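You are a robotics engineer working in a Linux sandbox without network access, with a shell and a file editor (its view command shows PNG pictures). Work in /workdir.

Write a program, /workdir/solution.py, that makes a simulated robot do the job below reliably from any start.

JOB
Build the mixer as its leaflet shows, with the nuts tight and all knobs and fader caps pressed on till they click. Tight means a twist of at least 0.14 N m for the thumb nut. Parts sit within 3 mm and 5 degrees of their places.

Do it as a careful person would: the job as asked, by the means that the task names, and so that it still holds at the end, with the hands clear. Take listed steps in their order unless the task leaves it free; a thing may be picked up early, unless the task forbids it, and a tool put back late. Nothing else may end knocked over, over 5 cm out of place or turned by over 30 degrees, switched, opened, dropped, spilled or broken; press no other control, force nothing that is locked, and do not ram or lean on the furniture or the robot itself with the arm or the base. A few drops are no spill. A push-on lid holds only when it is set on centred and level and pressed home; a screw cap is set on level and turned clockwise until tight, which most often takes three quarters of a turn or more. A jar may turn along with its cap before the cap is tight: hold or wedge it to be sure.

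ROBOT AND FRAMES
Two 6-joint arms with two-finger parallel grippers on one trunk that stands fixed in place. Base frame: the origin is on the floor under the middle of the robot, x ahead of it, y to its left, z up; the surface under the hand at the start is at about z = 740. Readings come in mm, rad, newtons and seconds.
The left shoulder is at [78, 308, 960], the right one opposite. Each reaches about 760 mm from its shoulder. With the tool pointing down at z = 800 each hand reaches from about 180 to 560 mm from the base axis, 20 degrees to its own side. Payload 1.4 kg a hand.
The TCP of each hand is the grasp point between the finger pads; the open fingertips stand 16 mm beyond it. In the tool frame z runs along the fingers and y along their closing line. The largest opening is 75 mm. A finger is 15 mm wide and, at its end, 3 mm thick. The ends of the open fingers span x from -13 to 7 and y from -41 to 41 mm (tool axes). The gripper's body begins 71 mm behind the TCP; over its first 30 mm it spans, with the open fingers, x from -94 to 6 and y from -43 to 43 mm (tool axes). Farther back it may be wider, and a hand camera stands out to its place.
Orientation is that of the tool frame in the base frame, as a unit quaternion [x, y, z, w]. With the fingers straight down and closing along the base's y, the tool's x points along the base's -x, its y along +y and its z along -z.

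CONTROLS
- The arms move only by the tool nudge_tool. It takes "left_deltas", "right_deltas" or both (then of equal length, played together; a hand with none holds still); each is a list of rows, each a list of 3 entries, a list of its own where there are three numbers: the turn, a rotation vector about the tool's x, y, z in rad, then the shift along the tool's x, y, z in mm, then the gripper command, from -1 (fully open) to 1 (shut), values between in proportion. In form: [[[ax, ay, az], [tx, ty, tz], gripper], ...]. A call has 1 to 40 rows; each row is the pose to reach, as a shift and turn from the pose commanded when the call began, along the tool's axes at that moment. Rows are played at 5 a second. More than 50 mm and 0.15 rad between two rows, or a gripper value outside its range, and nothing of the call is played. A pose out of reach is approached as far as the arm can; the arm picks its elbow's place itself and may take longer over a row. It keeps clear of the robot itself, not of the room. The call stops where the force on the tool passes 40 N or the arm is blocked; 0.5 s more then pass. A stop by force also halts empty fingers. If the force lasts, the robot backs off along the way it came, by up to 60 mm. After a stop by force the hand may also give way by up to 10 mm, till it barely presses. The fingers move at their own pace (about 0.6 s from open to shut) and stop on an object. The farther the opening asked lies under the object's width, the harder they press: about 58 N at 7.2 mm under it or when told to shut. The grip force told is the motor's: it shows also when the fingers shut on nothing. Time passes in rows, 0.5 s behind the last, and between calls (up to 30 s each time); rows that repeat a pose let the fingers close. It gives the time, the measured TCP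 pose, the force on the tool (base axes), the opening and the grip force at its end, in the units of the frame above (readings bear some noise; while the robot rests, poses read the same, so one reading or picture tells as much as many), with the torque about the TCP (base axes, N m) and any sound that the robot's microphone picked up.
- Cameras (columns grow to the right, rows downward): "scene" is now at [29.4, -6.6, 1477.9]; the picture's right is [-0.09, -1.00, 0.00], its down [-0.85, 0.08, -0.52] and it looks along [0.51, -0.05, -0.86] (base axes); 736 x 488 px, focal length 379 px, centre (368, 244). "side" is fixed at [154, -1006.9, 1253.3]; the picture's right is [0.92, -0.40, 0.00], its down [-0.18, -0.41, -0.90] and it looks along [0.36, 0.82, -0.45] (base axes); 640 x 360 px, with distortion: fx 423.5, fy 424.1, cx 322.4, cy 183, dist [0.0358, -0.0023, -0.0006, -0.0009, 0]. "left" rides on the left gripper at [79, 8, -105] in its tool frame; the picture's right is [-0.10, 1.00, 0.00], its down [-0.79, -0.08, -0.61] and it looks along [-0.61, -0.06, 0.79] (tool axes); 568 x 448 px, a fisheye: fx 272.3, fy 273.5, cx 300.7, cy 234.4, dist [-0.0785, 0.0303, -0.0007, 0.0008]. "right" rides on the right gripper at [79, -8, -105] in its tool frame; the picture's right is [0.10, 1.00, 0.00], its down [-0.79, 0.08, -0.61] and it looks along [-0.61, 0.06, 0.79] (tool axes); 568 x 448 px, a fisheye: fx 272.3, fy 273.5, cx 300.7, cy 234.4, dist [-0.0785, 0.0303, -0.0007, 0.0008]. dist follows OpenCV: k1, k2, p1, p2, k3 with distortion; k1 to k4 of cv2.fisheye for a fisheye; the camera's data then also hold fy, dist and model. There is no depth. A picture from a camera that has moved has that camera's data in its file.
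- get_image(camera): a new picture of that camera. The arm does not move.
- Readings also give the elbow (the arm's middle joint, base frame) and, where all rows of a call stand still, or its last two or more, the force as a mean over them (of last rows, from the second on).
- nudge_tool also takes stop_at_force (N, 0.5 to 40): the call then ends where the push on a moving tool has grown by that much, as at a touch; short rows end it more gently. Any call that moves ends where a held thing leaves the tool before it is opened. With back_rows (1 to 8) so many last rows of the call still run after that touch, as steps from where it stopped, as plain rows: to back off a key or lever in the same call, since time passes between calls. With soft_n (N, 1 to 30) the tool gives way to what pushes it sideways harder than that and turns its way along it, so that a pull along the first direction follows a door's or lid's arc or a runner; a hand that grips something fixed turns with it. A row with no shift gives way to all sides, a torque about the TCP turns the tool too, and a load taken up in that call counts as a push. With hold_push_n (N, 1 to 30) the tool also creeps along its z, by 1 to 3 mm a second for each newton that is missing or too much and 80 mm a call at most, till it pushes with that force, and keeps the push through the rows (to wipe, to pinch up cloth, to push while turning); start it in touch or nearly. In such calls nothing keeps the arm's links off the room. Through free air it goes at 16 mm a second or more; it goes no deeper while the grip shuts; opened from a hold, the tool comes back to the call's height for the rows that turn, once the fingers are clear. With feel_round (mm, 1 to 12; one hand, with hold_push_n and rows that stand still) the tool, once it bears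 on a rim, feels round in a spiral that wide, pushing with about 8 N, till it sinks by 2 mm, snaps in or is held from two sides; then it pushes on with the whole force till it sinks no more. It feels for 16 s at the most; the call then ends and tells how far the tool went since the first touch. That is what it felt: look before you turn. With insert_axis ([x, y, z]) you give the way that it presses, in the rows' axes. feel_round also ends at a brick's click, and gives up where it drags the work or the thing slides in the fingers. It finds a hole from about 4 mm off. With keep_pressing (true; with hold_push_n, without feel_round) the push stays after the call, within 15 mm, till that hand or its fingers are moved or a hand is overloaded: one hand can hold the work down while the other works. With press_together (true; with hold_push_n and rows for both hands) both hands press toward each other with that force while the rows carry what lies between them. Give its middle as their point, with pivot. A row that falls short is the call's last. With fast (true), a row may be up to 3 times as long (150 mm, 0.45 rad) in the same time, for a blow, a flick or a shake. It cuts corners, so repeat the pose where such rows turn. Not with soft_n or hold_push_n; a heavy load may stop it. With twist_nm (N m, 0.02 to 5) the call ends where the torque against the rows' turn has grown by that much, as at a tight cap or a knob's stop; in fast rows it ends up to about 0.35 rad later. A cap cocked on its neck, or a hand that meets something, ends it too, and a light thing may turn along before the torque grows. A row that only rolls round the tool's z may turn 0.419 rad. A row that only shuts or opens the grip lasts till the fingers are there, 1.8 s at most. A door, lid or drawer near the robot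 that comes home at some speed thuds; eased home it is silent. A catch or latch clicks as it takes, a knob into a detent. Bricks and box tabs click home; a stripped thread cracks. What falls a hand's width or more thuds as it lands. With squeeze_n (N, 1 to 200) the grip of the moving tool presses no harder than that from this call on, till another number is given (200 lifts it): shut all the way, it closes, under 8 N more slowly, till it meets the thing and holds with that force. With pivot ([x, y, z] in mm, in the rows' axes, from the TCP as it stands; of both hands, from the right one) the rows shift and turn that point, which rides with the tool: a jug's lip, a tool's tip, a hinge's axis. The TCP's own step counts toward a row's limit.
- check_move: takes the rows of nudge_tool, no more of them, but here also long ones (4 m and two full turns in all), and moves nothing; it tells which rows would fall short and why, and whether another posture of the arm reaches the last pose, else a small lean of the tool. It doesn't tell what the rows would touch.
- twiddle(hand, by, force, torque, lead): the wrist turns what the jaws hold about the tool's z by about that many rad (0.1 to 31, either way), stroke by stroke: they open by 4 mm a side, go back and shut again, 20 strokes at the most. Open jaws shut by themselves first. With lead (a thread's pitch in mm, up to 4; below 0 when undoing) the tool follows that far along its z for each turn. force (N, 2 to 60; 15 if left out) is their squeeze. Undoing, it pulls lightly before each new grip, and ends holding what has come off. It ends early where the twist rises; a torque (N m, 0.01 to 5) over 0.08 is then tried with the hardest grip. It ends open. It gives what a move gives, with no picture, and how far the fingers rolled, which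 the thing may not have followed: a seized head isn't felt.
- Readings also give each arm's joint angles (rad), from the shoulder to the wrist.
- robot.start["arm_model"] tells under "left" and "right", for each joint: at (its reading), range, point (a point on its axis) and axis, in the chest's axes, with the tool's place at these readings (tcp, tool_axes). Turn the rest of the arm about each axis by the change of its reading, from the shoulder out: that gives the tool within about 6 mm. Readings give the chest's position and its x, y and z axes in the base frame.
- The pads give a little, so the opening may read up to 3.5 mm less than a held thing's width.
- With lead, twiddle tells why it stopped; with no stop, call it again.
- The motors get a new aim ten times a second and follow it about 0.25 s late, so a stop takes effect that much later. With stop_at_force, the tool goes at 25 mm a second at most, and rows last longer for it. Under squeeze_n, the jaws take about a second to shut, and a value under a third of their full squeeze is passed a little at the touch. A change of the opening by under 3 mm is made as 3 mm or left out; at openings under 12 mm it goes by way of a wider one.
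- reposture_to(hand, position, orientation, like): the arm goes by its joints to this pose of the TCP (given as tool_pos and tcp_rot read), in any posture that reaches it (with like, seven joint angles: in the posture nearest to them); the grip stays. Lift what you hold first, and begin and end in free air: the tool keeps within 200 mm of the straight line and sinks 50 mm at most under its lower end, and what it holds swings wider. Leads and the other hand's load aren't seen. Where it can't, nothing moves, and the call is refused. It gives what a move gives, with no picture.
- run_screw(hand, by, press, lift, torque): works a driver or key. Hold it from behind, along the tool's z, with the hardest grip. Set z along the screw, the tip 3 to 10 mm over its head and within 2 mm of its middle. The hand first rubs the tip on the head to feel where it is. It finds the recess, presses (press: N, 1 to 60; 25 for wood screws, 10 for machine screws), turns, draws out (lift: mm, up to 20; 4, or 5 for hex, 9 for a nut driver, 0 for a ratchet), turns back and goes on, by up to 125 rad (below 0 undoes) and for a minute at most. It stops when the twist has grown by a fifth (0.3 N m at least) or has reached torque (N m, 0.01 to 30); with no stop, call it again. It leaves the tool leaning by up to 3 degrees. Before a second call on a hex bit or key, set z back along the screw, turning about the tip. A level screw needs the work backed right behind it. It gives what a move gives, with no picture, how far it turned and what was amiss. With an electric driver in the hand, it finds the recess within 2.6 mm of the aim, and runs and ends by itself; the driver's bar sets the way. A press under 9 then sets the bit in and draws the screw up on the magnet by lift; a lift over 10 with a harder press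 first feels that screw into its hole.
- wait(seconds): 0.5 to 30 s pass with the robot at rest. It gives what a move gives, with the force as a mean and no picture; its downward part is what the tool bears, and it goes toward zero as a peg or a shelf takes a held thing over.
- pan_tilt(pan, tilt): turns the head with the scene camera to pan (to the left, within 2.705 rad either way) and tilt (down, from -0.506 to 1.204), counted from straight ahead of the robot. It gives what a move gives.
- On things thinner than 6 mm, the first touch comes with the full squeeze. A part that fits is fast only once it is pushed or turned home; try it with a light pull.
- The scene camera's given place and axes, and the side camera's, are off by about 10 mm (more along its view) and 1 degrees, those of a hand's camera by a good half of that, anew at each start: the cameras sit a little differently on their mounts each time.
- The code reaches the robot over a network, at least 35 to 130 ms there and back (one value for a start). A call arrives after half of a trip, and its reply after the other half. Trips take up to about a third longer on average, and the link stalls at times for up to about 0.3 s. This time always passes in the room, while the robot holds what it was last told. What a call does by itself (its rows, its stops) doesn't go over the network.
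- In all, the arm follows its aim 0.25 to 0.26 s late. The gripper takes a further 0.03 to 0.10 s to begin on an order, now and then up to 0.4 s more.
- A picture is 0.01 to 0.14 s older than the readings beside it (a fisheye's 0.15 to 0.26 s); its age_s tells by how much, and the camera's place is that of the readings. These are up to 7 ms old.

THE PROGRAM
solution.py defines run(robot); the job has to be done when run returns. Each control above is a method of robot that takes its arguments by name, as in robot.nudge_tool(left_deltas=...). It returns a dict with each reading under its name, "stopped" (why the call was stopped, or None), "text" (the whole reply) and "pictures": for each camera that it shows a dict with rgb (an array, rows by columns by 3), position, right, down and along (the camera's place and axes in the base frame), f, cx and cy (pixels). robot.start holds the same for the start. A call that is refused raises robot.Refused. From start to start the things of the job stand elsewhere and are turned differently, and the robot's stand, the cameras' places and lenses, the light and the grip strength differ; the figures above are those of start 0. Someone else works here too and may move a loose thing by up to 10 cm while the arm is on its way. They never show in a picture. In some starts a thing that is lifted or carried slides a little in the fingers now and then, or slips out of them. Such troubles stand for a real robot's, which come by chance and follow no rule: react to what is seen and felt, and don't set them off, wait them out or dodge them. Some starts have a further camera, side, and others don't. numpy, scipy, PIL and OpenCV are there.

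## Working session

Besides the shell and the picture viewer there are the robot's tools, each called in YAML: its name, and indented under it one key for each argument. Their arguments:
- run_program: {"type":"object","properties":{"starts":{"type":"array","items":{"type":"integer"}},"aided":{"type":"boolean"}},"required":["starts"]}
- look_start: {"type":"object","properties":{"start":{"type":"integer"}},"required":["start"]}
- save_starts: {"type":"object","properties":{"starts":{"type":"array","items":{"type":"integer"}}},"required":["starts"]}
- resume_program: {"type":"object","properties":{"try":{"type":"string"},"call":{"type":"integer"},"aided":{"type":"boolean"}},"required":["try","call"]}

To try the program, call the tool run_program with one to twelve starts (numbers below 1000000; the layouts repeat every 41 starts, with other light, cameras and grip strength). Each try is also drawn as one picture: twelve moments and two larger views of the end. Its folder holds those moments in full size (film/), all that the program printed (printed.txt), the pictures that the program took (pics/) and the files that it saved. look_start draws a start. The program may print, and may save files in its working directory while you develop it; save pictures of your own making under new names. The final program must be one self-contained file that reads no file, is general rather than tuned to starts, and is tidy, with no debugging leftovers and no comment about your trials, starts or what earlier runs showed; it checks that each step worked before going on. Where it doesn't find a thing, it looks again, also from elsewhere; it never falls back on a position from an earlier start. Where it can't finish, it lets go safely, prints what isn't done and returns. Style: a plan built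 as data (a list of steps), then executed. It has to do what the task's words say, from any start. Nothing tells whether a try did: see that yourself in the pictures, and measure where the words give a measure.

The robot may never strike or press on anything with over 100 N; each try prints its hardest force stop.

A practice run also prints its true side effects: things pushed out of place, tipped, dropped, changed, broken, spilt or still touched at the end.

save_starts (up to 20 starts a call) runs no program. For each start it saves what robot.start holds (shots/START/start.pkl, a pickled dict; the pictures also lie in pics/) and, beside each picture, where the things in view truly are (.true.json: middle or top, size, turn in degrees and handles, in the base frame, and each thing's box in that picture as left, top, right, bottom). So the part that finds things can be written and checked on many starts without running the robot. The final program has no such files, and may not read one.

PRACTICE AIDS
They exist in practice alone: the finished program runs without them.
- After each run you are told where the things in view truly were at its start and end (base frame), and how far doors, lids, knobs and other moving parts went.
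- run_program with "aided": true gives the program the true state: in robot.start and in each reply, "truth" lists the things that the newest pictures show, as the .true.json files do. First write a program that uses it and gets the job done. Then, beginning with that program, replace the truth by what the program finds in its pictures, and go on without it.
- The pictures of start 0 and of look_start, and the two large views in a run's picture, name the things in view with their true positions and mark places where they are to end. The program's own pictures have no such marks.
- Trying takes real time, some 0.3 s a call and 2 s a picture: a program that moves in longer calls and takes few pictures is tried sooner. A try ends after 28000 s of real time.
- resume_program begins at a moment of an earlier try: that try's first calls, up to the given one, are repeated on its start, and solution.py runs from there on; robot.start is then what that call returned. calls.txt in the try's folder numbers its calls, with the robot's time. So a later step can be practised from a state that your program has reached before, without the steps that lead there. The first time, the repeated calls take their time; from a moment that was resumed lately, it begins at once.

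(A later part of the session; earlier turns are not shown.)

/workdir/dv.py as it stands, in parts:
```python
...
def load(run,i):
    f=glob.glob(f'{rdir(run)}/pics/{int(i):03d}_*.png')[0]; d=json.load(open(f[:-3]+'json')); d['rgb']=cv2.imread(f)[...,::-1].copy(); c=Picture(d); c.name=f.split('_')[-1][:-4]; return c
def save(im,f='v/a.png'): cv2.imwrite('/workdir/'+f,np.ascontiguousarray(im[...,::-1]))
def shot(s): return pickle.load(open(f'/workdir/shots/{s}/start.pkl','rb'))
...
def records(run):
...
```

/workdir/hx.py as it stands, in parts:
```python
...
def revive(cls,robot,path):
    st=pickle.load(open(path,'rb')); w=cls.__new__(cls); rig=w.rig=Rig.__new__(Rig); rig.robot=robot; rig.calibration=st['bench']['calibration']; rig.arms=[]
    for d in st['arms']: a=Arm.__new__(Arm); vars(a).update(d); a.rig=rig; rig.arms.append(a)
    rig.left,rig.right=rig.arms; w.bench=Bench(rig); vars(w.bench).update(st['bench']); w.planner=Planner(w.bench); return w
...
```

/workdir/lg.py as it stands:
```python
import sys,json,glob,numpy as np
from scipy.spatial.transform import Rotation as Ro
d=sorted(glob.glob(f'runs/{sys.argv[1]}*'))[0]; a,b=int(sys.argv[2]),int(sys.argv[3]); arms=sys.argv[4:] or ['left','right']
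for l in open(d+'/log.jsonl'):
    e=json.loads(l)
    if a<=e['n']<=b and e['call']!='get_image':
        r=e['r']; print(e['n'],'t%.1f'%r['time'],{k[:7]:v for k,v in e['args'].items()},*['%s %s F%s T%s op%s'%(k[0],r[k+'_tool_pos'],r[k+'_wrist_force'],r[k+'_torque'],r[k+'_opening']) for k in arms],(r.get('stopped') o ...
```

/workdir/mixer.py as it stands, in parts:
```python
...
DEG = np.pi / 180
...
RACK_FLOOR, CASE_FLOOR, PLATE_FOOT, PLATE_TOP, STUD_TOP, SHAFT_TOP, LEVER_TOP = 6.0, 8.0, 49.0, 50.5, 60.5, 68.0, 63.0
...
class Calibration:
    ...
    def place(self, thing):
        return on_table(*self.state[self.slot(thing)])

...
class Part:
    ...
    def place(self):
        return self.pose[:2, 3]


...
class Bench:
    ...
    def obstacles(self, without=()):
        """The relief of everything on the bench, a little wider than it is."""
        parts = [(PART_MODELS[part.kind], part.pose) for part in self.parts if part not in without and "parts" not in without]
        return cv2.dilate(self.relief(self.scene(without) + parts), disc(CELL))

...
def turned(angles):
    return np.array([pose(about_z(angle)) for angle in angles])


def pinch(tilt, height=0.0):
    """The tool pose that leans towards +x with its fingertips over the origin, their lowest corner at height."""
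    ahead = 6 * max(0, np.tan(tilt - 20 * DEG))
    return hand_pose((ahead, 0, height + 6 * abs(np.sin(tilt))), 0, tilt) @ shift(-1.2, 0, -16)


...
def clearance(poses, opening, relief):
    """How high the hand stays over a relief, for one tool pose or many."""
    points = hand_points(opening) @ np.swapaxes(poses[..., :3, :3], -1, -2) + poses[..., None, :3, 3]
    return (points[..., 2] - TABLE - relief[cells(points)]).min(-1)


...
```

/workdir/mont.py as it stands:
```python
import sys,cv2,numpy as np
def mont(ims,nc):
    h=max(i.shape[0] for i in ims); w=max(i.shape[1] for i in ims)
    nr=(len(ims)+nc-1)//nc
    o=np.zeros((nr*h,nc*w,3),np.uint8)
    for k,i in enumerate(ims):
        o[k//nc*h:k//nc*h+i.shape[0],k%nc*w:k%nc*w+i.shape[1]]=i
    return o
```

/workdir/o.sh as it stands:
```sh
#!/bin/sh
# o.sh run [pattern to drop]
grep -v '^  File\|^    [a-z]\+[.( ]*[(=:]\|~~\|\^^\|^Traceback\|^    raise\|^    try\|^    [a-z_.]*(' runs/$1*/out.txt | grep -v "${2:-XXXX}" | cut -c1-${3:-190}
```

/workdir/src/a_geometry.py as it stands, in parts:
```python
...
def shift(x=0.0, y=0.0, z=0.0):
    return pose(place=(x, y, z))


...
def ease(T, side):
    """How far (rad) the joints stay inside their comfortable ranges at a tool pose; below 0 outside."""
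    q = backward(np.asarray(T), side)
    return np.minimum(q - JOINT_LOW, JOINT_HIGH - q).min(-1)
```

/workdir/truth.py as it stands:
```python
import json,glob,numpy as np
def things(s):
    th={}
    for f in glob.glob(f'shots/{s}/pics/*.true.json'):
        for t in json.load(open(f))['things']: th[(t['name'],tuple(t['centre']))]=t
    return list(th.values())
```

```bash
cd /workdir; ./o.sh 023 'see \|^back' 210
```

```text
tilt 0 20 (np.float64(85.0), np.float64(70.0))
tilt 4 30 (np.float64(5.0), np.float64(-20.0))
tilt 8 15 (np.float64(85.0), np.float64(75.0))
tilt 12 25 (np.float64(5.0), np.float64(-14.999999999999998))
tilt 16 10 (np.float64(85.0), np.float64(80.0))
tilt 20 15 (np.float64(90.0), np.float64(80.0))
tilt 24 30 (np.float64(5.0), np.float64(-20.0))
tilt 28 25 (np.float64(125.00000000000001), np.float64(105.0))
tilt 32 10 (np.float64(119.99999999999999), np.float64(115.0))
[3-8] hover R(op32.3) case (111.0,-75.9,71.0;95.0) 14 1.00 32 -> (443.6,9.5,740.5;-84.6)
  reached 25 of 25 tw 0.2 sq 15 t 573.5
stroke r #11 p [ 379.5 -108.3  812.5] e [ 0.5 -0.5 -0. ] [-0.1 -0.2  0.3] F [2.9 0.4 1.5] T [0.   0.   0.02] op 17.3 
  truth [111.9 -75.   63. ] {'centre': [399.0, -112.0, 803.0], 'yaw': -173.0, 'tilt': 0, 'foot_top_z': [797.0, 810.0]}
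  reached 25 of 25 tw 0.2 sq 15 t 580.4
stroke r #16 p [ 379.4 -108.3  811.9] e [ 0.4 -0.5 -0.7] [-0.3 -0.2  0.1] F [1.7 1.7 0.2] T [0.06 0.   0.03] op 18.4 
  truth [111.9 -75.   63. ] {'centre': [399.0, -112.0, 803.0], 'yaw': 163.0, 'tilt': 0, 'foot_top_z': [796.0, 809.0]}
  reached 25 of 25 tw 0.2 sq 15 t 587.4
stroke r #21 p [ 379.8 -108.1  812.5] e [ 0.8 -0.3 -0.1] [-0.1 -0.3  0.1] F [2.7 1.  0.8] T [-0.11  0.08  0.04] op 17.3 
  truth [111.9 -75.   63. ] {'centre': [399.0, -112.0, 803.0], 'yaw': 144.0, 'tilt': 0, 'foot_top_z': [796.0, 809.0]}
  reached 25 of 25 tw 0.2 sq 15 t 594.3
stroke r #26 p [ 379.7 -108.   812.8] e [ 0.7 -0.2  0.2] [-0.2 -0.1 -0.1] F [-2.4 -2.6  0.2] T [ 0.08 -0.02  0.01] op 18.4 
  truth [111.9 -75.   63. ] {'centre': [399.0, -112.0, 803.0], 'yaw': 119.0, 'tilt': 0, 'foot_top_z': [796.0, 809.0]}
  reached 25 of 25 tw 0.2 sq 15 t 601.2
stroke r #31 p [ 379.6 -107.5  812.5] e [ 0.6  0.3 -0. ] [-0.2 -0.2  0.1] F [3.7 1.  1.7] T [0.03 0.06 0.06] op 17.3 
  truth [111.9 -75.   63. ] {'centre': [399.0, -112.0, 803.0], 'yaw': 98.0, 'tilt': 0, 'foot_top_z': [796.0, 809.0]}
  reached 25 of 25 tw 0.2 sq 15 t 608.3
stroke r #36 p [ 379.5 -107.8  812.4] e [ 0.5  0.  -0.2] [-0.3  0.1  0.2] F [-1.5 -1.   1. ] T [ 0.06 -0.05  0.02] op 18.4 
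  truth [111.9 -75.   63. ] {'centre': [399.0, -112.0, 803.0], 'yaw': 74.0, 'tilt': 0, 'foot_top_z': [796.0, 809.0]}
  reached 25 of 25 tw 0.2 sq 15 t 615.2
stroke r #41 p [ 379.5 -108.   812.6] e [ 0.5 -0.2 -0. ] [-0.2 -0.1 -0.2] F [-1.1 -0.7 -0.6] T [ 0.11 -0.03  0.01] op 17.3 
  truth [111.9 -75.   63. ] {'centre': [399.0, -112.0, 803.0], 'yaw': 52.0, 'tilt': 0, 'foot_top_z': [796.0, 809.0]}
  reached 25 of 25 tw 0.2 sq 15 t 622.1
stroke r #46 p [ 379.4 -107.7  813.2] e [0.5 0.1 0.6] [-0.3 -0.   0. ] F [2.6 1.  0. ] T [ 0.07 -0.04  0.05] op 18.4 
  truth [111.9 -75.   63. ] {'centre': [399.0, -112.0, 803.0], 'yaw': 28.0, 'tilt': 0, 'foot_top_z': [796.0, 809.0]}
  reached 25 of 25 tw 0.2 sq 15 t 629.6
stroke r #51 p [ 379.4 -107.9  812.8] e [ 0.4 -0.1  0.2] [-0.3  0.1  0. ] F [-2.1 -0.8  0. ] T [ 0.12 -0.02  0.04] op 17.3 
  truth [111.9 -75.   63. ] {'centre': [399.0, -112.0, 803.0], 'yaw': 7.0, 'tilt': 0, 'foot_top_z': [796.0, 809.0]}
  reached 25 of 25 tw 0.2 sq 15 t 636.7
stroke r #56 p [ 380.2 -108.2  813.5] e [ 1.2 -0.4  0.9] [-0.1 -0.   0.2] F [ 2.   0.7 -0.2] T [ 0.03 -0.03  0.08] op 18.4 
  truth [111.9 -75.   62. ] {'centre': [399.0, -112.0, 802.0], 'yaw': -17.0, 'tilt': 0, 'foot_top_z': [796.0, 809.0]}
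  reached 25 of 25 tw 0.2 sq 15 t 644.1
stroke r #61 p [ 379.8 -107.8  813.3] e [0.9 0.  0.7] [-0.3  0.1  0. ] F [-1.3 -0.2  0.6] T [ 0.07 -0.03  0.03] op 17.3 
  truth [111.9 -75.   62. ] {'centre': [399.0, -112.0, 802.0], 'yaw': -38.0, 'tilt': 0, 'foot_top_z': [796.0, 809.0]}
  reached 25 of 25 tw 0.2 sq 15 t 651.0
stroke r #66 p [ 380.1 -107.5  813.5] e [1.1 0.3 0.9] [-0.2 -0.1  0.2] F [ 3.5  1.5 -0.3] T [-0.05  0.06  0.02] op 18.4 
  truth [111.9 -75.   62. ] {'centre': [399.0, -112.0, 802.0], 'yaw': -62.0, 'tilt': 0, 'foot_top_z': [796.0, 809.0]}
tilt 24 25 (np.float64(5.0), np.float64(-14.999999999999998))
[70-75] hover R(op32.3) case (111.4,-81.0,72.0;95.0) 14 1.00 32 -> (444.4,8.4,741.0;-84.6)
  reached 20 of 20 tw 0.2 sq 15 t 666.7
stroke r #78 p [ 375.  -108.2  813.7] e [0.3 0.2 0.2] [0.2 0.4 0.2] F [-1.7 -1.6  2.4] T [0.02 0.01 0.03] op 17.3 
  truth [111.9 -75.   62. ] {'centre': [399.0, -112.0, 802.0], 'yaw': -77.0, 'tilt': 0, 'foot_top_z': [796.0, 809.0]}
  reached 20 of 20 tw 0.2 sq 15 t 673.4
stroke r #83 p [ 375.  -107.6  813.7] e [0.4 0.8 0.2] [-0.   0.5  0.4] F [-2.1 -1.4  0.2] T [ 0.13 -0.03  0.02] op 18.4 
  truth [111.9 -75.   62. ] {'centre': [399.0, -112.0, 802.0], 'yaw': -96.0, 'tilt': 0, 'foot_top_z': [796.0, 809.0]}
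  reached 20 of 20 tw 0.2 sq 15 t 680.1
stroke r #88 p [ 374.  -107.5  813.2] e [-0.6  0.9 -0.3] [ 0.3  0.4 -0. ] F [-1.9 -2.3 -0.5] T [ 0.12 -0.03  0.04] op 17.7 
  truth [111.9 -75.   62. ] {'centre': [399.0, -112.0, 802.0], 'yaw': -118.0, 'tilt': 0, 'foot_top_z': [796.0, 809.0]}
  reached 20 of 20 tw 0.2 sq 15 t 686.8
stroke r #93 p [ 375.4 -107.8  813.7] e [0.8 0.6 0.2] [-0.   0.1  0.1] F [2.3 1.8 0.8] T [0.01 0.06 0.15] op 18.4 
  truth [111.9 -75.   62. ] {'centre': [399.0, -112.0, 802.0], 'yaw': -137.0, 'tilt': 0, 'foot_top_z': [796.0, 809.0]}
  reached 20 of 20 tw 0.2 sq 15 t 693.4
stroke r #98 p [ 375.1 -107.9  813.9] e [0.5 0.5 0.4] [0.1 0.2 0.1] F [1.3 0.9 0.6] T [-0.03  0.08  0.05] op 18.0 
  truth [111.9 -75.   62. ] {'centre': [399.0, -112.0, 802.0], 'yaw': -158.0, 'tilt': 0, 'foot_top_z': [796.0, 809.0]}
  reached 20 of 20 tw 0.2 sq 15 t 700.2
stroke r #103 p [ 374.  -108.6  813.1] e [-0.7 -0.2 -0.4] [0.1 0.7 0.3] F [-2.1 -0.8 -0.1] T [-0.01 -0.01  0.03] op 17.3 
  truth [111.9 -75.   62. ] {'centre': [399.0, -112.0, 802.0], 'yaw': -168.0, 'tilt': 0, 'foot_top_z': [796.0, 809.0]}
  reached 20 of 20 tw 0.2 sq 15 t 707.1
stroke r #108 p [ 374.2 -107.7  813.1] e [-0.4  0.7 -0.4] [ 0.   0.2 -0.1] F [-1.9 -0.5 -0.4] T [ 0.14 -0.01  0.03] op 18.4 
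  truth [111.9 -75.   62. ] {'centre': [399.0, -112.0, 802.0], 'yaw': 173.0, 'tilt': 0, 'foot_top_z': [795.0, 808.0]}
  reached 20 of 20 tw 0.2 sq 15 t 713.8
stroke r #113 p [ 375.  -108.3  813.4] e [ 0.3  0.1 -0.1] [0.1 0.3 0.3] F [-2.9 -1.2  0.4] T [-0.02 -0.02  0.07] op 17.3 
  truth [111.9 -75.   62. ] {'centre': [399.0, -112.0, 802.0], 'yaw': 148.0, 'tilt': 0, 'foot_top_z': [795.0, 808.0]}
  reached 20 of 20 tw 0.2 sq 15 t 720.5
stroke r #118 p [ 375.2 -107.1  813.4] e [ 0.5  1.3 -0.1] [0.1 0.7 0.2] F [-1.9 -2.  -0.4] T [ 0.03 -0.02  0.04] op 18.4 
  truth [110.8 -75.9  62. ] {'centre': [399.0, -111.0, 802.0], 'yaw': 129.0, 'tilt': 0, 'foot_top_z': [795.0, 808.0]}
  reached 20 of 20 tw 0.2 sq 15 t 727.2
stroke r #123 p [ 375.1 -107.3  812.9] e [ 0.4  1.1 -0.6] [ 0.3  0.4 -0.1] F [-1.9 -0.8  0.8] T [0.09 0.04 0.04] op 17.7 
  truth [110.8 -75.9  62. ] {'centre': [399.0, -111.0, 802.0], 'yaw': 108.0, 'tilt': 0, 'foot_top_z': [795.0, 808.0]}
  reached 20 of 20 tw 0.2 sq 15 t 733.7
stroke r #128 p [ 374.8 -107.5  813.1] e [ 0.1  0.9 -0.4] [0.2 0.5 0.1] F [-0.9 -1.3  0.1] T [ 0.03 -0.05  0.07] op 18.4 
  truth [110.8 -75.9  62. ] {'centre': [399.0, -111.0, 802.0], 'yaw': 90.0, 'tilt': 0, 'foot_top_z': [795.0, 808.0]}
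  reached 20 of 20 tw 0.2 sq 15 t 740.4
stroke r #133 p [ 375.  -107.2  813.3] e [ 0.4  1.2 -0.2] [0.1 0.2 0.1] F [-1.3 -1.6  0.6] T [ 0.03 -0.04  0.06] op 18.4 
  truth [110.8 -75.9  62. ] {'centre': [399.0, -111.0, 802.0], 'yaw': 69.0, 'tilt': 0, 'foot_top_z': [795.0, 808.0]}
  reached 20 of 20 tw 0.2 sq 15 t 747.0
stroke r #138 p [ 374.3 -107.3  813.8] e [-0.3  1.1  0.4] [0.1 0.4 0.1] F [-0.2  0.6  1.1] T [0.01 0.   0.04] op 17.3 
  truth [110.8 -75.9  62. ] {'centre': [399.0, -111.0, 802.0], 'yaw': 57.0, 'tilt': 0, 'foot_top_z': [795.0, 808.0]}
  reached 20 of 20 tw 0.2 sq 15 t 754.2
stroke r #143 p [ 374.9 -107.4  813.6] e [0.2 1.  0.1] [ 0.4  0.3 -0. ] F [-0.8 -0.5 -0.2] T [ 0.01  0.08 -0.01] op 18.4 
  truth [110.8 -75.9  62. ] {'centre': [399.0, -111.0, 802.0], 'yaw': 36.0, 'tilt': 0, 'foot_top_z': [795.0, 808.0]}
  reached 20 of 20 tw 0.2 sq 15 t 761.4
stroke r #148 p [ 375.  -107.2  813.8] e [0.4 1.2 0.3] [0.2 0.3 0.2] F [-1.  -1.4  0.6] T [ 0.04 -0.02  0.03] op 17.3 
  truth [110.8 -75.9  62. ] {'centre': [399.0, -111.0, 802.0], 'yaw': 12.0, 'tilt': 0, 'foot_top_z': [795.0, 808.0]}
  reached 20 of 20 tw 0.2 sq 15 t 768.5
stroke r #153 p [ 374.6 -107.6  813.5] e [-0.1  0.8  0. ] [ 0.4  0.5 -0. ] F [-1.5 -1.1 -0.2] T [ 0.08 -0.07  0.03] op 18.4 
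  truth [110.8 -75.9  61. ] {'centre': [399.0, -111.0, 801.0], 'yaw': -7.0, 'tilt': 0, 'foot_top_z': [795.0, 808.0]}
  reached 20 of 20 tw 0.2 sq 15 t 776.0
stroke r #158 p [ 374.  -107.2  813.7] e [-0.6  1.2  0.2] [0.  0.7 0. ] F [-2.  -1.8 -0.2] T [ 0.11 -0.07  0.08] op 17.7 
  truth [110.8 -75.9  61. ] {'centre': [399.0, -111.0, 801.0], 'yaw': -28.0, 'tilt': 0, 'foot_top_z': [795.0, 808.0]}
  reached 20 of 20 tw 0.2 sq 15 t 783.1
stroke r #163 p [ 374.6 -107.5  813.6] e [-0.1  0.9  0.2] [0.2 0.5 0.2] F [-1.9 -2.1 -0.2] T [ 0.15 -0.02  0.03] op 18.4 
  truth [110.8 -75.9  61. ] {'centre': [399.0, -111.0, 801.0], 'yaw': -47.0, 'tilt': 0, 'foot_top_z': [795.0, 808.0]}
  reached 20 of 20 tw 0.2 sq 15 t 790.3
stroke r #168 p [ 374.7 -107.6  813.6] e [0.  0.8 0.2] [0.4 0.3 0.4] F [-1.9 -1.6 -0.2] T [ 0.05 -0.03  0.  ] op 18.0 
  truth [110.8 -75.9  61. ] {'centre': [399.0, -111.0, 801.0], 'yaw': -67.0, 'tilt': 0, 'foot_top_z': [795.0, 808.0]}
  reached 20 of 20 tw 0.2 sq 15 t 797.0
stroke r #173 p [ 374.1 -107.6  813.5] e [-0.6  0.7  0. ] [0.1 0.7 0.2] F [-2.1 -1.1  0.6] T [ 0.05 -0.01  0.  ] op 17.3 
  truth [110.8 -75.9  61. ] {'centre': [399.0, -111.0, 801.0], 'yaw': -78.0, 'tilt': 0, 'foot_top_z': [795.0, 808.0]}
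  reached 20 of 20 tw 0.2 sq 15 t 803.9
stroke r #178 p [ 375.2 -107.2  813.5] e [0.6 1.2 0.1] [0.2 0.2 0.1] F [ 0.6  0.1 -0.7] T [0.01 0.   0.03] op 18.4 
  truth [110.8 -75.9  61. ] {'centre': [399.0, -111.0, 801.0], 'yaw': -98.0, 'tilt': 0, 'foot_top_z': [795.0, 808.0]}
  reached 20 of 20 tw 0.2 sq 15 t 811.0
stroke r #183 p [ 374.8 -107.3  813.6] e [0.2 1.  0.2] [0.2 0.2 0.1] F [-2.7 -2.1  1.3] T [ 0.04 -0.02  0.07] op 17.3 
  truth [110.8 -75.9  61. ] {'centre': [399.0, -111.0, 801.0], 'yaw': -122.0, 'tilt': 0, 'foot_top_z': [795.0, 808.0]}
  reached 20 of 20 tw 0.2 sq 15 t 818.4
stroke r #188 p [ 374.5 -107.1  813.4] e [-0.1  1.2 -0.1] [0.2 0.4 0.2] F [ 1.9  0.3 -0.2] T [0.1  0.07 0.  ] op 18.4 
  truth [110.8 -75.9  61. ] {'centre': [399.0, -111.0, 801.0], 'yaw': -142.0, 'tilt': 0, 'foot_top_z': [795.0, 808.0]}
  reached 20 of 20 tw 0.2 sq 15 t 825.1
stroke r #193 p [ 375.1 -107.1  813.6] e [0.5 1.3 0.2] [0.3 0.2 0.2] F [-1.3 -2.2  0.5] T [ 0.01 -0.01  0.08] op 17.7 
  truth [110.8 -75.9  61. ] {'centre': [399.0, -111.0, 801.0], 'yaw': -163.0, 'tilt': 0, 'foot_top_z': [795.0, 808.0]}
KEEP tight 196
  reached 20 of 20 tw 2 sq 10 t 832.0
stroke r #198 p [ 375.1 -107.3  813.9] e [0.5 1.1 0.4] [0.1 0.3 0.1] F [-0.4 -1.3 -0.1] T [0.03 0.   0.02] op 18.4 
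  truth [110.8 -75.9  61. ] {'centre': [399.0, -111.0, 801.0], 'yaw': 178.0, 'tilt': 0, 'foot_top_z': [794.0, 807.0]}
  reached 20 of 20 tw 2 sq 15 t 839.3
stroke r #203 p [ 374.7 -107.   813.9] e [0.1 1.4 0.4] [0.1 0.3 0.1] F [-2.  -2.1  0.3] T [ 0.05 -0.03  0.06] op 18.0 
  truth [110.8 -75.9  61. ] {'centre': [399.0, -111.0, 801.0], 'yaw': 157.0, 'tilt': 0, 'foot_top_z': [794.0, 807.0]}
  reached 20 of 20 tw 2 sq 25 t 846.0
stroke r #208 p [ 374.  -107.2  813.1] e [-0.7  1.2 -0.4] [0.5 0.7 0.1] F [0.7 0.6 1.9] T [0.1  0.1  0.04] op 17.3 
  truth [110.8 -75.9  61. ] {'centre': [399.0, -111.0, 801.0], 'yaw': 146.0, 'tilt': 0, 'foot_top_z': [794.0, 807.0]}
  reached 20 of 20 tw 0.3 sq 200 t 851.5
stroke r #213 p [ 374.8 -108.1  813.4] e [ 0.1  0.3 -0.1] [0.4 0.3 0.1] F [-1.1 -0.9 -0.3] T [-0.1   0.06  0.05] op 18.0 
  truth [110.8 -75.9  61. ] {'centre': [399.0, -111.0, 801.0], 'yaw': 128.0, 'tilt': 0, 'foot_top_z': [794.0, 807.0]}
  reached 20 of 20 tw 0.45 sq 200 t 857.0
stroke r #218 p [ 374.5 -107.5  813. ] e [-0.2  0.8 -0.5] [0.2 0.5 0.7] F [-1.2 -0.8 -0.7] T [-0.07  0.1   0.03] op 17.0 
  truth [110.8 -75.9  61. ] {'centre': [399.0, -111.0, 801.0], 'yaw': 105.0, 'tilt': 0, 'foot_top_z': [794.0, 807.0]}
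  reached 20 of 20 tw 0.7 sq 200 t 862.5
stroke r #223 p [ 374.5 -107.7  813.2] e [-0.2  0.7 -0.3] [0.2 0.5 0.4] F [-0.8 -0.7  0.8] T [-0.08  0.05  0.01] op 18.0 
  truth [110.8 -75.9  61. ] {'centre': [399.0, -111.0, 801.0], 'yaw': 87.0, 'tilt': 0, 'foot_top_z': [794.0, 807.0]}
  reached 20 of 20 tw 1.0 sq 200 t 868.0
stroke r #228 p [ 374.8 -107.6  813.5] e [0.2 0.7 0. ] [0.1 0.3 0.1] F [-1.9 -0.7  0.1] T [ 0.   -0.01  0.04] op 17.0 
  truth [110.8 -75.9  61. ] {'centre': [399.0, -111.0, 801.0], 'yaw': 61.0, 'tilt': 0, 'foot_top_z': [794.0, 807.0]}
  reached 20 of 20 tw 2 sq 200 t 873.5
stroke r #233 p [ 374.6 -108.1  813. ] e [-0.1  0.3 -0.4] [0.2 0.6 0.4] F [-1.6 -0.7 -1.6] T [-0.03  0.    0.02] op 18.0 
  truth [111.8 -76.   61. ] {'centre': [399.0, -112.0, 801.0], 'yaw': 42.0, 'tilt': 0, 'foot_top_z': [794.0, 807.0]}
[242-243] close_on R(op16.3) red 12.50 20 -> 
[237-244] pick red(370,-184) T(r,18,w17,tilt16) -> 
[244-262] hover R(op16.3) case (24.6,49.2,90.4;120.0) 10 0.60 -> (449.2,11.2,740.6;-84.4)
  held q0.95 42 [-2.1  3.1 -5.9] [ 0.5 -0.7 -0.1]
T(r,18,w17,tilt16) [[0.48, -0.87, -0.14], [-0.83, -0.5, 0.24], [-0.28, -0.0, -0.96]]
try dx 4 r #266 p [497.7 -14.7 831.8] e [ 0.3 -3.9 -5.1] [-0.  -0.2  0. ] F [3.3 1.9 0.1] T [ 0.01  0.02 -0.03] op 16.3 
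  held q0.95 43 [-0.1  0.4 -0.4] [ 0.7 -1.1 -0. ]
  truth [29.4 49.6 79. ] {'centre': [517.0, -19.0, 819.0], 'yaw': 81.0, 'tilt': 0, 'foot_top_z': [810.0, 828.0]}
press -9 r #268 p [498.9 -11.  829.6] e [ 1.5 -0.2 -7.3] [ 0.2 -0.3  0.1] F [-1.1 -0.2  1.7] T [-0.01 -0.02  0.05] op 16.3 
press -13 r #269 p [498.8 -10.6 828.7] e [ 1.3  0.2 -8.2] [ 0.3 -0.3  0.3] F [5.8 4.2 9.2] T [-0.03  0.13 -0.01] op 16.3 
press -17 r #270 p [498.6 -10.2 827.9] e [ 1.1  0.6 -9. ] [ 0.3 -0.4  0.3] F [ 3.8  0.9 11.7] T [-0.09  0.14  0.05] op 16.3 
press -21 r #271 p [498.4 -10.5 826.8] e [  1.    0.4 -10.1] [ 0.4 -0.5  0.3] F [ 1.6  0.7 15. ] T [-0.09  0.18  0.02] op 16.3 
press -25 r #272 p [498.4 -10.3 825.8] e [  0.9   0.6 -11.1] [ 0.5 -0.6  0.3] F [ 0.3  0.5 20.1] T [-0.1   0.23  0.03] op 16.3 
press -29 r #273 p [498.5 -10.3 825. ] e [  1.    0.5 -11.9] [ 0.5 -0.7  0.3] F [-0.9 -1.4 21.7] T [-0.14  0.28  0.05] op 16.3 
press -33 r #274 p [498.1 -10.2 823.5] e [  0.7   0.6 -13.4] [ 0.5 -0.7  0.3] F [-2.2 -2.2 26.7] T [-0.18  0.25 -0.01] op 16.3 
press -37 r #275 p [497.1 -10.8 820.7] e [ -0.3   0.1 -16.2] [ 0.4 -0.5  0.3] F [-5.3 -3.9 28.2] T [-0.13  0.27  0.03] op 16.3 
press -41 r #276 p [496.4 -11.5 817.1] e [ -1.1  -0.7 -19.8] [ 0.2 -0.1  0.4] F [-5.7 -4.5 29.4] T [-0.16  0.26  0.05] op 16.3 
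press -45 r #277 p [496.1 -11.7 815.2] e [ -1.4  -0.8 -21.7] [ 0.2 -0.   0.3] F [-3.7 -3.  32.3] T [-0.16  0.28  0.01] op 16.3 
  held q0.89 18 [-0.2  0.1  0.1] [-0.1 -0.2 -0. ]
  truth [29.5 50.6 72. ] {'centre': [518.0, -19.0, 812.0], 'yaw': 79.0, 'tilt': 42, 'foot_top_z': [800.0, 825.0]}
[286-287] close_on R(op23.5) cap 19.50 27 -> 
[282-288] pick cap(372,-261) T(r,11,w24,tilt0) -> 
[288-293] hover R(op23.5) case (21.8,-38.0,82.5;0.0) 10 0.60 -> (446.6,9.7,739.0;-84.1)
  held q0.64 92 [1.3 0.1 1.1] [0.3 1.2 0.2]
T(r,11,w24,tilt0) [[1.0, -0.0, 0.0], [-0.0, -1.0, 0.0], [0.0, 0.0, -1.0]]
try dx 4 r #297 p [411.4 -18.6 820.1] e [ 1.  -4.9 -1.1] [-0.1 -0.4 -0.1] F [2.4 3.5 7.7] T [0.01 0.1  0.02] op 23.5 
try dx 3 r #300 p [410.8 -17.3 820.5] e [ 0.3 -3.5 -0.8] [-0.2 -0.2 -0.1] F [3.8 4.8 7. ] T [0.   0.11 0.01] op 23.5 
try dx 2 r #303 p [411.2 -16.1 820.3] e [ 0.7 -2.4 -1. ] [-0.2 -0.2 -0.1] F [2.5 3.  6.4] T [-0.01  0.12  0.02] op 23.5 
try dx 1 r #306 p [410.4 -14.3 814.7] e [-0.1 -0.6 -6.6] [ 0.2 -0.1  0.2] F [2.4 2.8 0. ] T [-0.03  0.02 -0.02] op 23.5 
  held q0.71 93 [0.2 0.  0.3] [0.3 0.7 0.1]
press -9 r #308 p [410.3 -14.2 812.9] e [-0.2 -0.4 -8.4] [ 0.2 -0.1  0.2] F [-1.5 -2.4  0.2] T [-0.02  0.01 -0.03] op 23.5 
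press -13 r #309 p [410.8 -14.3 811.8] e [ 0.4 -0.5 -9.5] [-0.3  0.   0.3] F [-3.  -2.8  4.4] T [-0.02  0.05  0.  ] op 23.5 
press -17 r #310 p [411.1 -15.5 811.1] e [  0.7  -1.7 -10.2] [-0.5 -0.2  0.3] F [ 3.5  4.  11.8] T [-0.12  0.17 -0.04] op 23.5 
press -21 r #311 p [411.4 -15.6 809.7] e [  0.9  -1.9 -11.6] [-0.8 -0.5  0.4] F [ 1.2  2.5 16.6] T [-0.13  0.2  -0.02] op 23.5 
    #312  heard: snap
press -25 r #312 p [410.9 -15.9 808.2] e [  0.4  -2.2 -13.1] [-0.9 -0.5  0.4] F [-0.2  2.3 19.3] T [-0.11  0.25 -0.03] op 23.5  heard: snap
press -29 r #313 p [410.9 -16.  807.4] e [  0.5  -2.2 -13.9] [-0.9 -0.6  0.4] F [-3.7  0.1 23.2] T [-0.08  0.24 -0.07] op 23.5 
press -33 r #314 p [409.8 -17.  806. ] e [ -0.6  -3.2 -15.3] [-1.3 -0.3  0.4] F [-1.9  3.  25.7] T [-0.14  0.29 -0.04] op 23.5 
press -37 r #315 p [409.1 -17.6 803.5] e [ -1.4  -3.9 -17.8] [-1.4 -0.4  0.3] F [-1.4  2.1 29.2] T [-0.13  0.36 -0.03] op 23.5 
press -41 r #316 p [408.6 -18.4 800.4] e [ -1.8  -4.6 -20.9] [-1.7 -0.1  0.3] F [-2.   2.2 30.4] T [-0.14  0.38 -0.01] op 23.5 
press -45 r #317 p [408.5 -18.7 799.6] e [ -1.9  -4.9 -21.7] [-1.8 -0.2  0.3] F [-1.9  4.3 35.5] T [-0.16  0.37  0.  ] op 23.5 
  held q0.81 59 [0.4 0.1 0.3] [0.6 0.2 0.5]
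    #320 stopped in row 1 (right hand): the force on the tool passed its limit at 93 N (the readings are from after the stop); the commanded pose is now the me
KEEP knob 322
```

```bash
cd /workdir; python3 lg.py 023 305 322 right | cut -c1-220; python3 - <<'E'
from dv import *
R=records('023'); print([(n,r['id']) for n,r in R.items() if n>236])
ims=[]
for n in R:
    if n>236:
        p=load('023',R[n]['id']); im=cv2.resize((255*(p.rgb/255.)**.75).astype(np.uint8)[150:330,190:410],None,fx=2,fy=2,interpolation=cv2.INTER_CUBIC)[::-1,::-1].copy(); cv2.putText(im,str(n),(5,20),0,.7,(255,255,0),2); ims.append(im)
while len(ims)%4: ims.append(ims[0]*0)
save(np.vstack([np.hstack(ims[i:i+4]) for i in range(0,len(ims),4)]))
E
```

```text
305 t977.8 {'right_d': 6} r [424.0, -5.5, 827.9] F[0.3, 0.5, 0.7] T[-0.02, 0.0, -0.02] op23.5 
306 t979.6 {'right_d': 6} r [424.0, -4.5, 818.8] F[2.4, 2.8, 0.0] T[-0.03, 0.02, -0.02] op23.5 
308 t981.2 {'right_d': 5} r [423.9, -4.3, 817.0] F[-1.5, -2.4, 0.2] T[-0.02, 0.01, -0.03] op23.5 
309 t982.8 {'right_d': 5} r [424.4, -4.4, 815.8] F[-3.0, -2.8, 4.4] T[-0.02, 0.05, 0.0] op23.5 
310 t984.4 {'right_d': 5} r [424.7, -5.6, 815.1] F[3.5, 4.0, 11.8] T[-0.12, 0.17, -0.04] op23.5 
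311 t985.9 {'right_d': 5} r [424.9, -5.7, 813.7] F[1.2, 2.5, 16.6] T[-0.13, 0.2, -0.02] op23.5 
312 t987.5 {'right_d': 5} r [424.4, -6.0, 812.2] F[-0.2, 2.3, 19.3] T[-0.11, 0.25, -0.03] op23.5  heard: snap
313 t989.0 {'right_d': 5} r [424.4, -6.0, 811.4] F[-3.7, 0.1, 23.2] T[-0.08, 0.24, -0.07] op23.5 
314 t990.6 {'right_d': 5} r [423.3, -7.0, 809.8] F[-1.9, 3.0, 25.7] T[-0.14, 0.29, -0.04] op23.5 
315 t992.1 {'right_d': 5} r [422.5, -7.6, 807.3] F[-1.4, 2.1, 29.2] T[-0.13, 0.36, -0.03] op23.5 
316 t993.7 {'right_d': 5} r [422.0, -8.3, 804.1] F[-2.0, 2.2, 30.4] T[-0.14, 0.38, -0.01] op23.5 
317 t995.3 {'right_d': 5} r [421.9, -8.6, 803.3] F[-1.9, 4.3, 35.5] T[-0.16, 0.37, 0.0] op23.5 
319 t997.2 {'right_d': 6} r [424.5, -6.0, 813.1] F[1.1, 4.8, 16.2] T[-0.13, 0.31, -0.05] op23.5 
320 t998.0 {'right_d': 3, 'squeeze': 200} r [421.3, -5.7, 815.3] F[0.2, -0.3, 2.8] T[-0.02, 0.13, 0.01] op35.4 stopped in row 1 (right hand): the force on the tool passed 
321 t999.6 {'right_d': 5} r [421.7, -6.1, 866.8] F[-1.4, -2.4, -1.2] T[0.06, 0.0, 0.0] op35.4 
[(239, 668), (246, 676), (252, 682), (258, 688), (262, 692), (263, 693), (267, 697), (278, 708), (282, 712), (284, 715), (291, 722), (293, 724), (294, 725), (307, 738), (318, 750), (322, 754)]
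```

View /workdir/v/a.png

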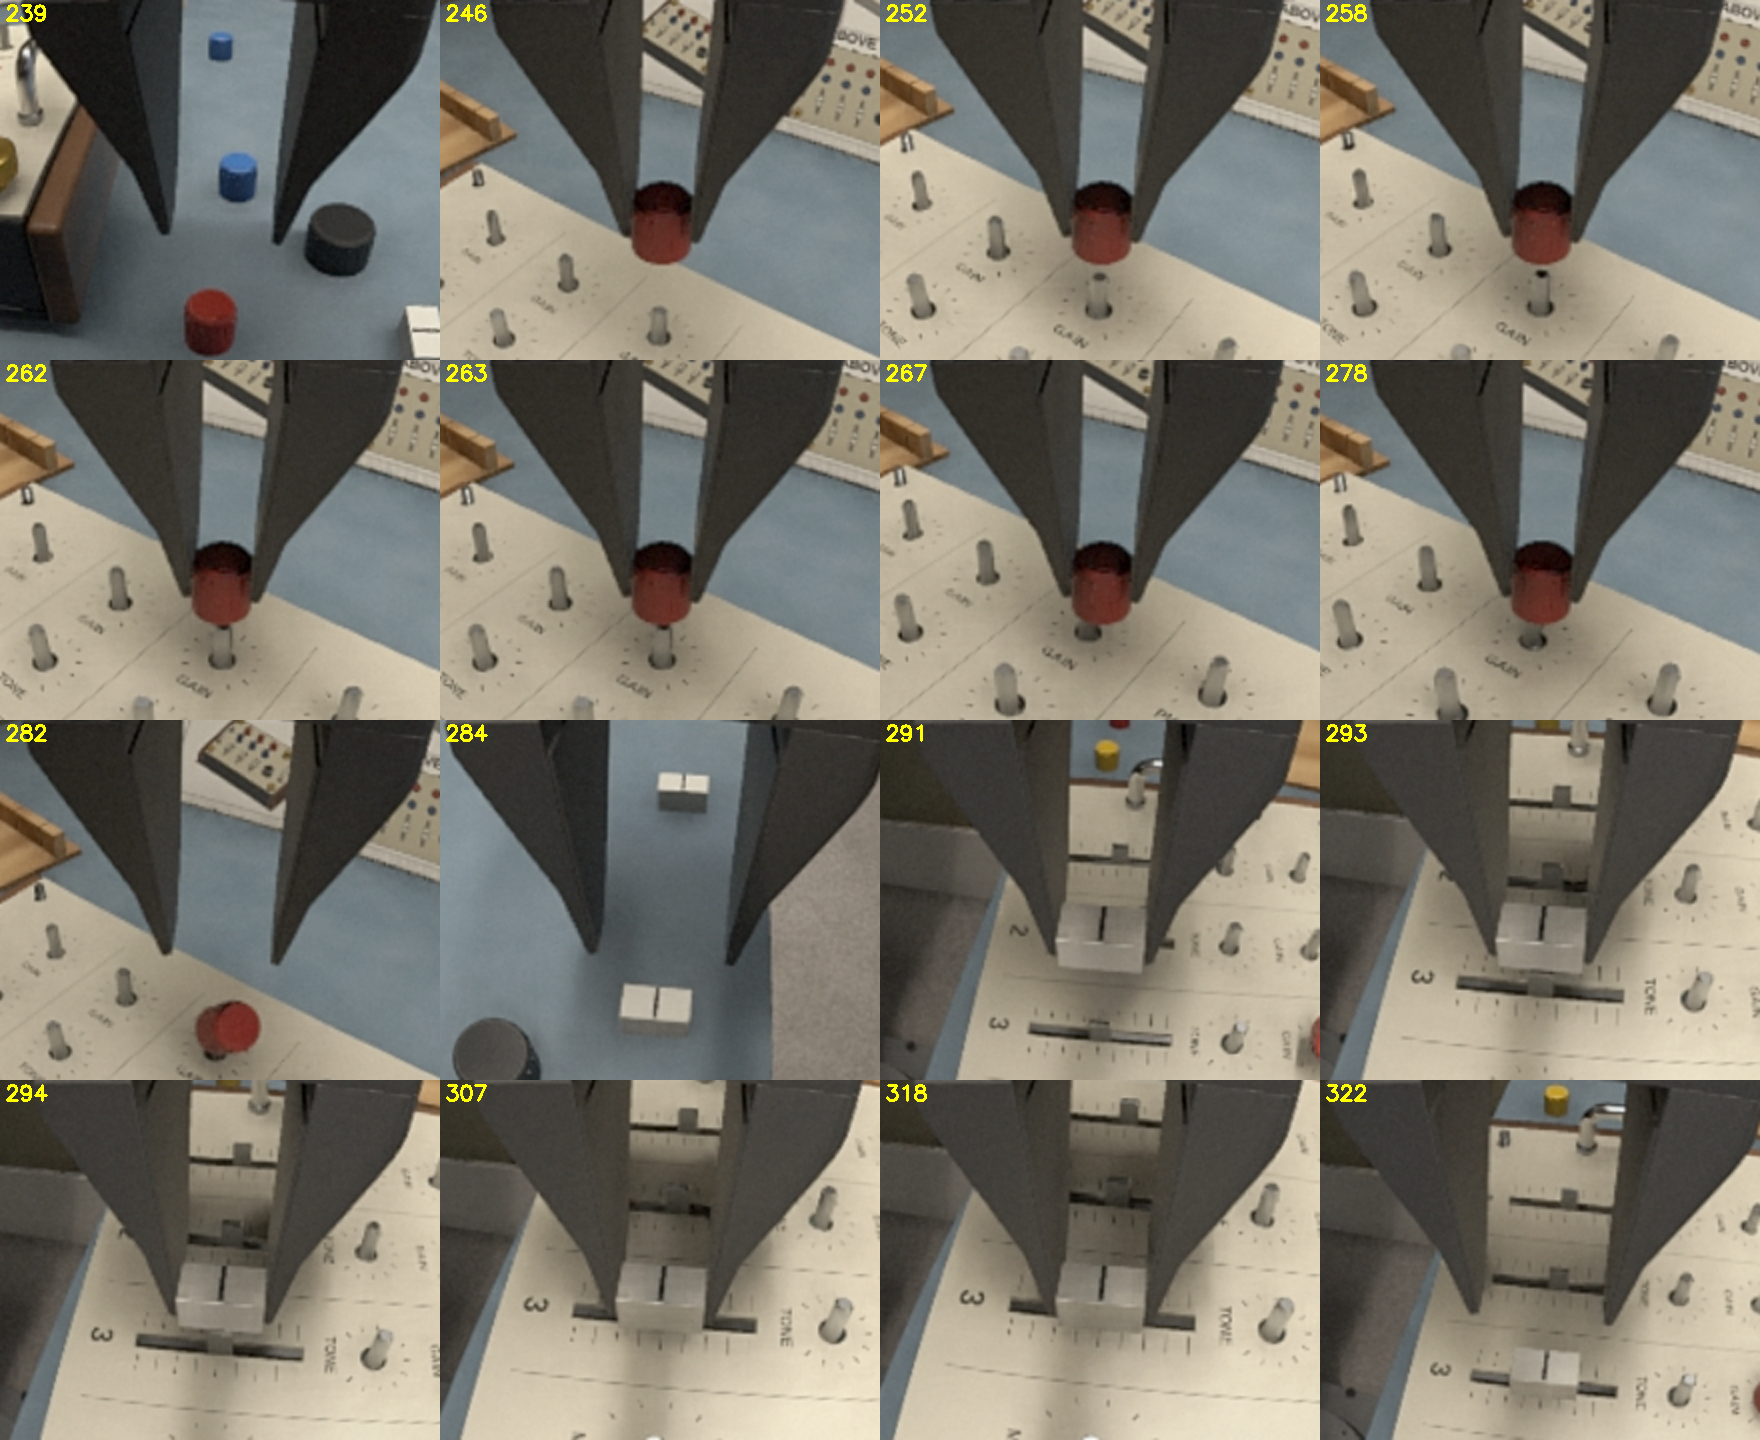

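```bash
cd /workdir; cat > t20.py <<'E'
from hx import *
from dv import save
class Rb: pass
w=revive(Handling,Rb(),'runs/023_start17/st_tight.pkl'); b=w.bench
rel=b.obstacles(); im=cv2.applyColorMap(np.clip(rel*2.5,0,255).astype(np.uint8),cv2.COLORMAP_VIRIDIS)[40:280,120:520][::-1,::-1,::-1]
save(cv2.resize(im,None,fx=3,fy=3,interpolation=cv2.INTER_NEAREST))
a=w.rig.right; seat=shift(111,-76,PLATE_TOP); yaws=np.arange(180,-181,-10)*DEG
for t in (0,12,24):
    P=b.place('case')@seat@turned(yaws+90*DEG)@pinch(t*DEG,4)
    print(t,(ease(P,-1)>0)*1); print(clearance(P,32,rel).round())
E
python3 t20.py
```

```text
0 [0 0 0 0 1 1 1 1 1 1 1 1 1 1 1 1 1 1 1 1 1 1 1 1 1 1 1 1 0 0 0 0 0 0 0 0 0]
[-294. -294. -294. -294. -306. -270. -294. -294. -282. -262.    4.    4. -234. -234. -234. -234. -234. -230. -230. -230. -230. -234. -234. -234. -234. -234.    4.    4.
 -262. -282. -294. -294. -270. -306. -294. -294. -294.]
12 [0 0 0 0 0 1 1 1 1 1 1 1 1 1 1 1 1 1 1 1 1 1 1 1 1 1 1 0 0 0 0 0 0 0 0 0 0]
[-268. -268. -268. -283. -283. -283. -283. -268. -268. -242.    4. -255. -264. -264. -252.    4. -239. -184.    4.    4. -184. -239. -239. -242. -264. -264. -264.    4.
 -242. -254. -268. -283. -283. -283. -283. -268. -268.]
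24 [0 0 0 0 0 0 1 1 1 1 1 1 1 1 1 1 1 1 1 1 1 1 1 1 1 1 0 0 0 0 0 0 0 0 0 0 0]
[-226. -226. -226. -226. -257. -257. -257. -243.    4. -226. -195. -281. -281. -281. -276. -276. -269. -269.    4.    4. -269. -269. -276. -276. -276. -276. -275. -195.
    4.    4. -243. -257. -257. -257. -243. -226. -226.]
```

View /workdir/v/a.png

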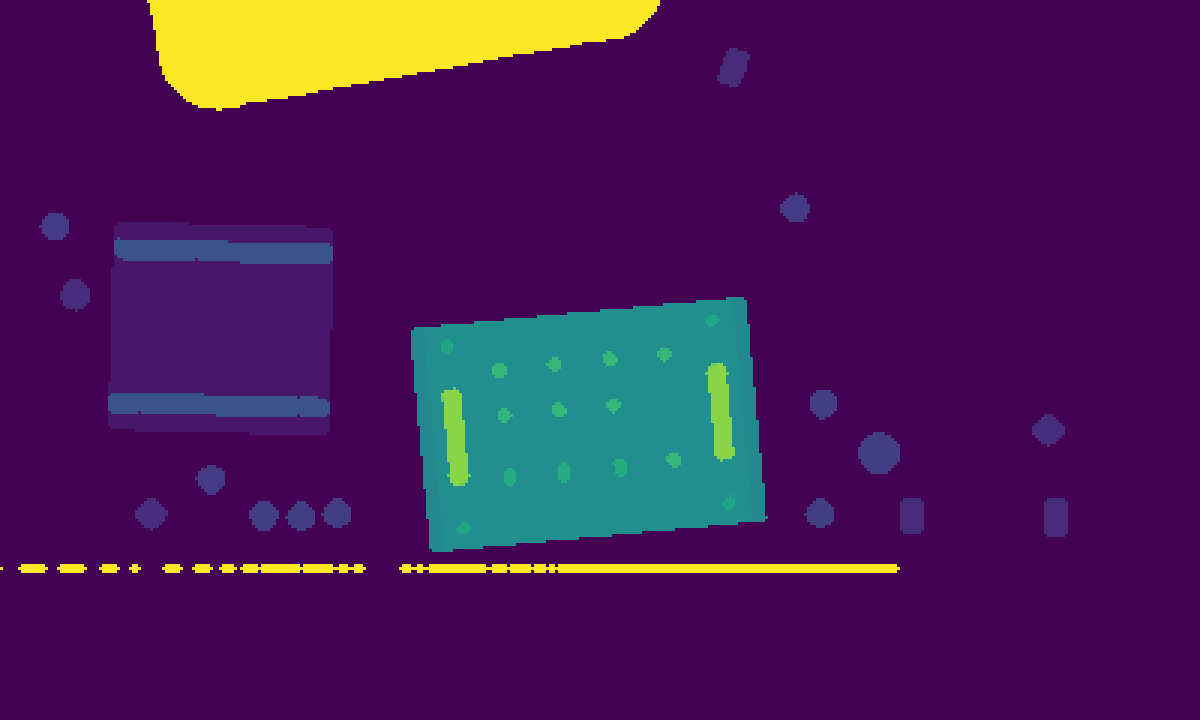

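```bash
cd /workdir; cat sv.py | head -40; ls v/bench*.pkl; python3 - <<'E'
import json,glob,numpy as np
for s in range(25):
    fs=glob.glob(f'/workdir/shots/{s}/pics/*.true.json'); T={}
    for f in fs:
        d=json.load(open(f)); d=d if isinstance(d,list) else d.get('things',d)
        for t in d: T[(t['name'],tuple(t['centre']))]=t
    r=lambda t:min(np.hypot(t['centre'][0]-60,t['centre'][1]-y) for y in(300,-300))
    print(s,[(t['name'][:5],*map(int,t['centre'][:2]),int(r(t))) for t in T.values() if ('knob' in t['name'] or 'nut' in t['name']) and r(t)>575])
E
grep -o '"heard[^,]*,' runs/023_start17/log.jsonl | head -3
```

```text
import sys,time
from dv import *
class Stub:
    def __init__(s,st): s.start=st
def offline(path,s):
    d=pickle.load(open(path,'rb')); st=d.get('start') or shot(s); rig=Rig(Stub(st)); views=[]
    for a in rig.arms: a.tool_in_camera=d['tic'][a.name]
    for name,reading,op,pic in d['pics']:
        a=getattr(rig,name); a.reading,a.opening=reading,op; a.picture=lambda pic=pic:Picture(pic); views.append(View(a))
    return d,rig,views
def mapim(b):
    h=b.relief(b.scene()); im=np.zeros(h.shape+(3,),np.uint8); im[b.low]=(40,40,40); im[b.table]=(120,60,60); im[b.open]=(110,130,145); m=(h>0)&(h<TALL); im[m]=(h[m,None]*2+(60,100,40)).clip(0,255)
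    col=dict(nut=(255,150,0),yellow=(255,255,0),red=(255,0,0),blue=(0,0,255),black=(0,0,0),cap=(255,255,255))
    for p in b.parts: r,c=cells(p.place); cv2.circle(im,(int(c),int(r)),4,col[p.kind],-1)
    return np.ascontiguousarray(im[::-1,::-1])
def report(d,b):
    tr=d['truth']; g=lambda n:[t for t in tr if t['name']==n][0]
    for n,k,off in(('main card','rack',-22),('mixer case','case',0),('faceplate','plate',0)):
        t=g(n); e=gap_between(on_table(*t['centre'][:2],t['yaw']*DEG)@shift(off),b.place(k)); print(k,e[3:5].round(0),round(e[2]/DEG,1),end='; ')
    print({k:[round(float(p.weight),1) for p in b.parts if p.kind==k] for k in PART_MODELS})
    for t in tr:
        k=t['name'].split()[0].replace('thumb','nut')
        if k in PART_MODELS:
            e=min([norm(p.place-t['centre'][:2]) for p in b.parts if p.kind==k]+[999])
            if e>25: print('  MISS',k,t['centre'],round(e))
if __name__=='__main__':
    ims=[]
    for f in sorted(glob.glob(f'runs/{sys.argv[1]}*/survey.pkl')):
        s=int(f.split('start')[1].split('/')[0])
        if sys.argv[2:] and str(s) not in sys.argv[2:]: continue
        d,rig,views=offline(f,s); b=Bench(rig); t=time.time()
        try: b.take_in(views)
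        except Trouble as e: print(s,e); continue
        print(s,'%.0fs'%(time.time()-t),end=' '); report(d,b); ims.append(mapim(b)); pickle.dump({k:v for k,v in vars(b).items() if k!='rig'},open(f'/workdir/v/bench{s}.pkl','wb'))
    save(mont(ims,3))
v/bench1.pkl
v/bench10.pkl
v/bench12.pkl
v/bench13.pkl
v/bench17.pkl
v/bench24.pkl
v/bench4.pkl
v/bench7.pkl
0 []
1 [('thumb', 703, 504, 674)]
2 [('thumb', 656, 504, 629)]
3 [('red k', 607, 521, 589)]
4 []
5 []
6 []
7 [('blue ', 697, 328, 637)]
8 []
9 []
10 []
11 []
12 []
13 []
14 []
15 []
16 [('red k', 701, 430, 654)]
17 [('red k', 627, 451, 586), ('blue ', 645, -167, 599)]
18 []
19 []
20 []
21 []
22 []
23 []
24 []
"heard": "snap",
```

```bash
cd /workdir; python3 - <<'E'
from dv import *
for s in (1,10,12,13,17,24,4,7):
    b=pickle.load(open(f'v/bench{s}.pkl','rb')); r=lambda p:min(np.hypot(p.place[0]-60,p.place[1]-y) for y in(300,-300))
    print(s,[(p.kind,*map(int,p.place),int(r(p))) for p in b['parts'] if r(p)>560])
ims=[]
for s in (1,2,3,7,16,17):
    im=shot(s)['pictures']['scene']['rgb']; im=cv2.resize(im[40:290,100:560],None,fx=2,fy=2,interpolation=cv2.INTER_CUBIC); cv2.putText(im,str(s),(5,25),0,.9,(255,255,0),2); ims.append(im)
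save(mont(ims,2))
E
```

```text
1 [('blue', 593, -109, 566), ('nut', 708, 503, 679)]
10 []
12 []
13 []
17 [('red', 609, 454, 571), ('blue', 628, -164, 584), ('cap', 743, -111, 709)]
24 []
4 []
7 [('blue', 691, 323, 632)]
```

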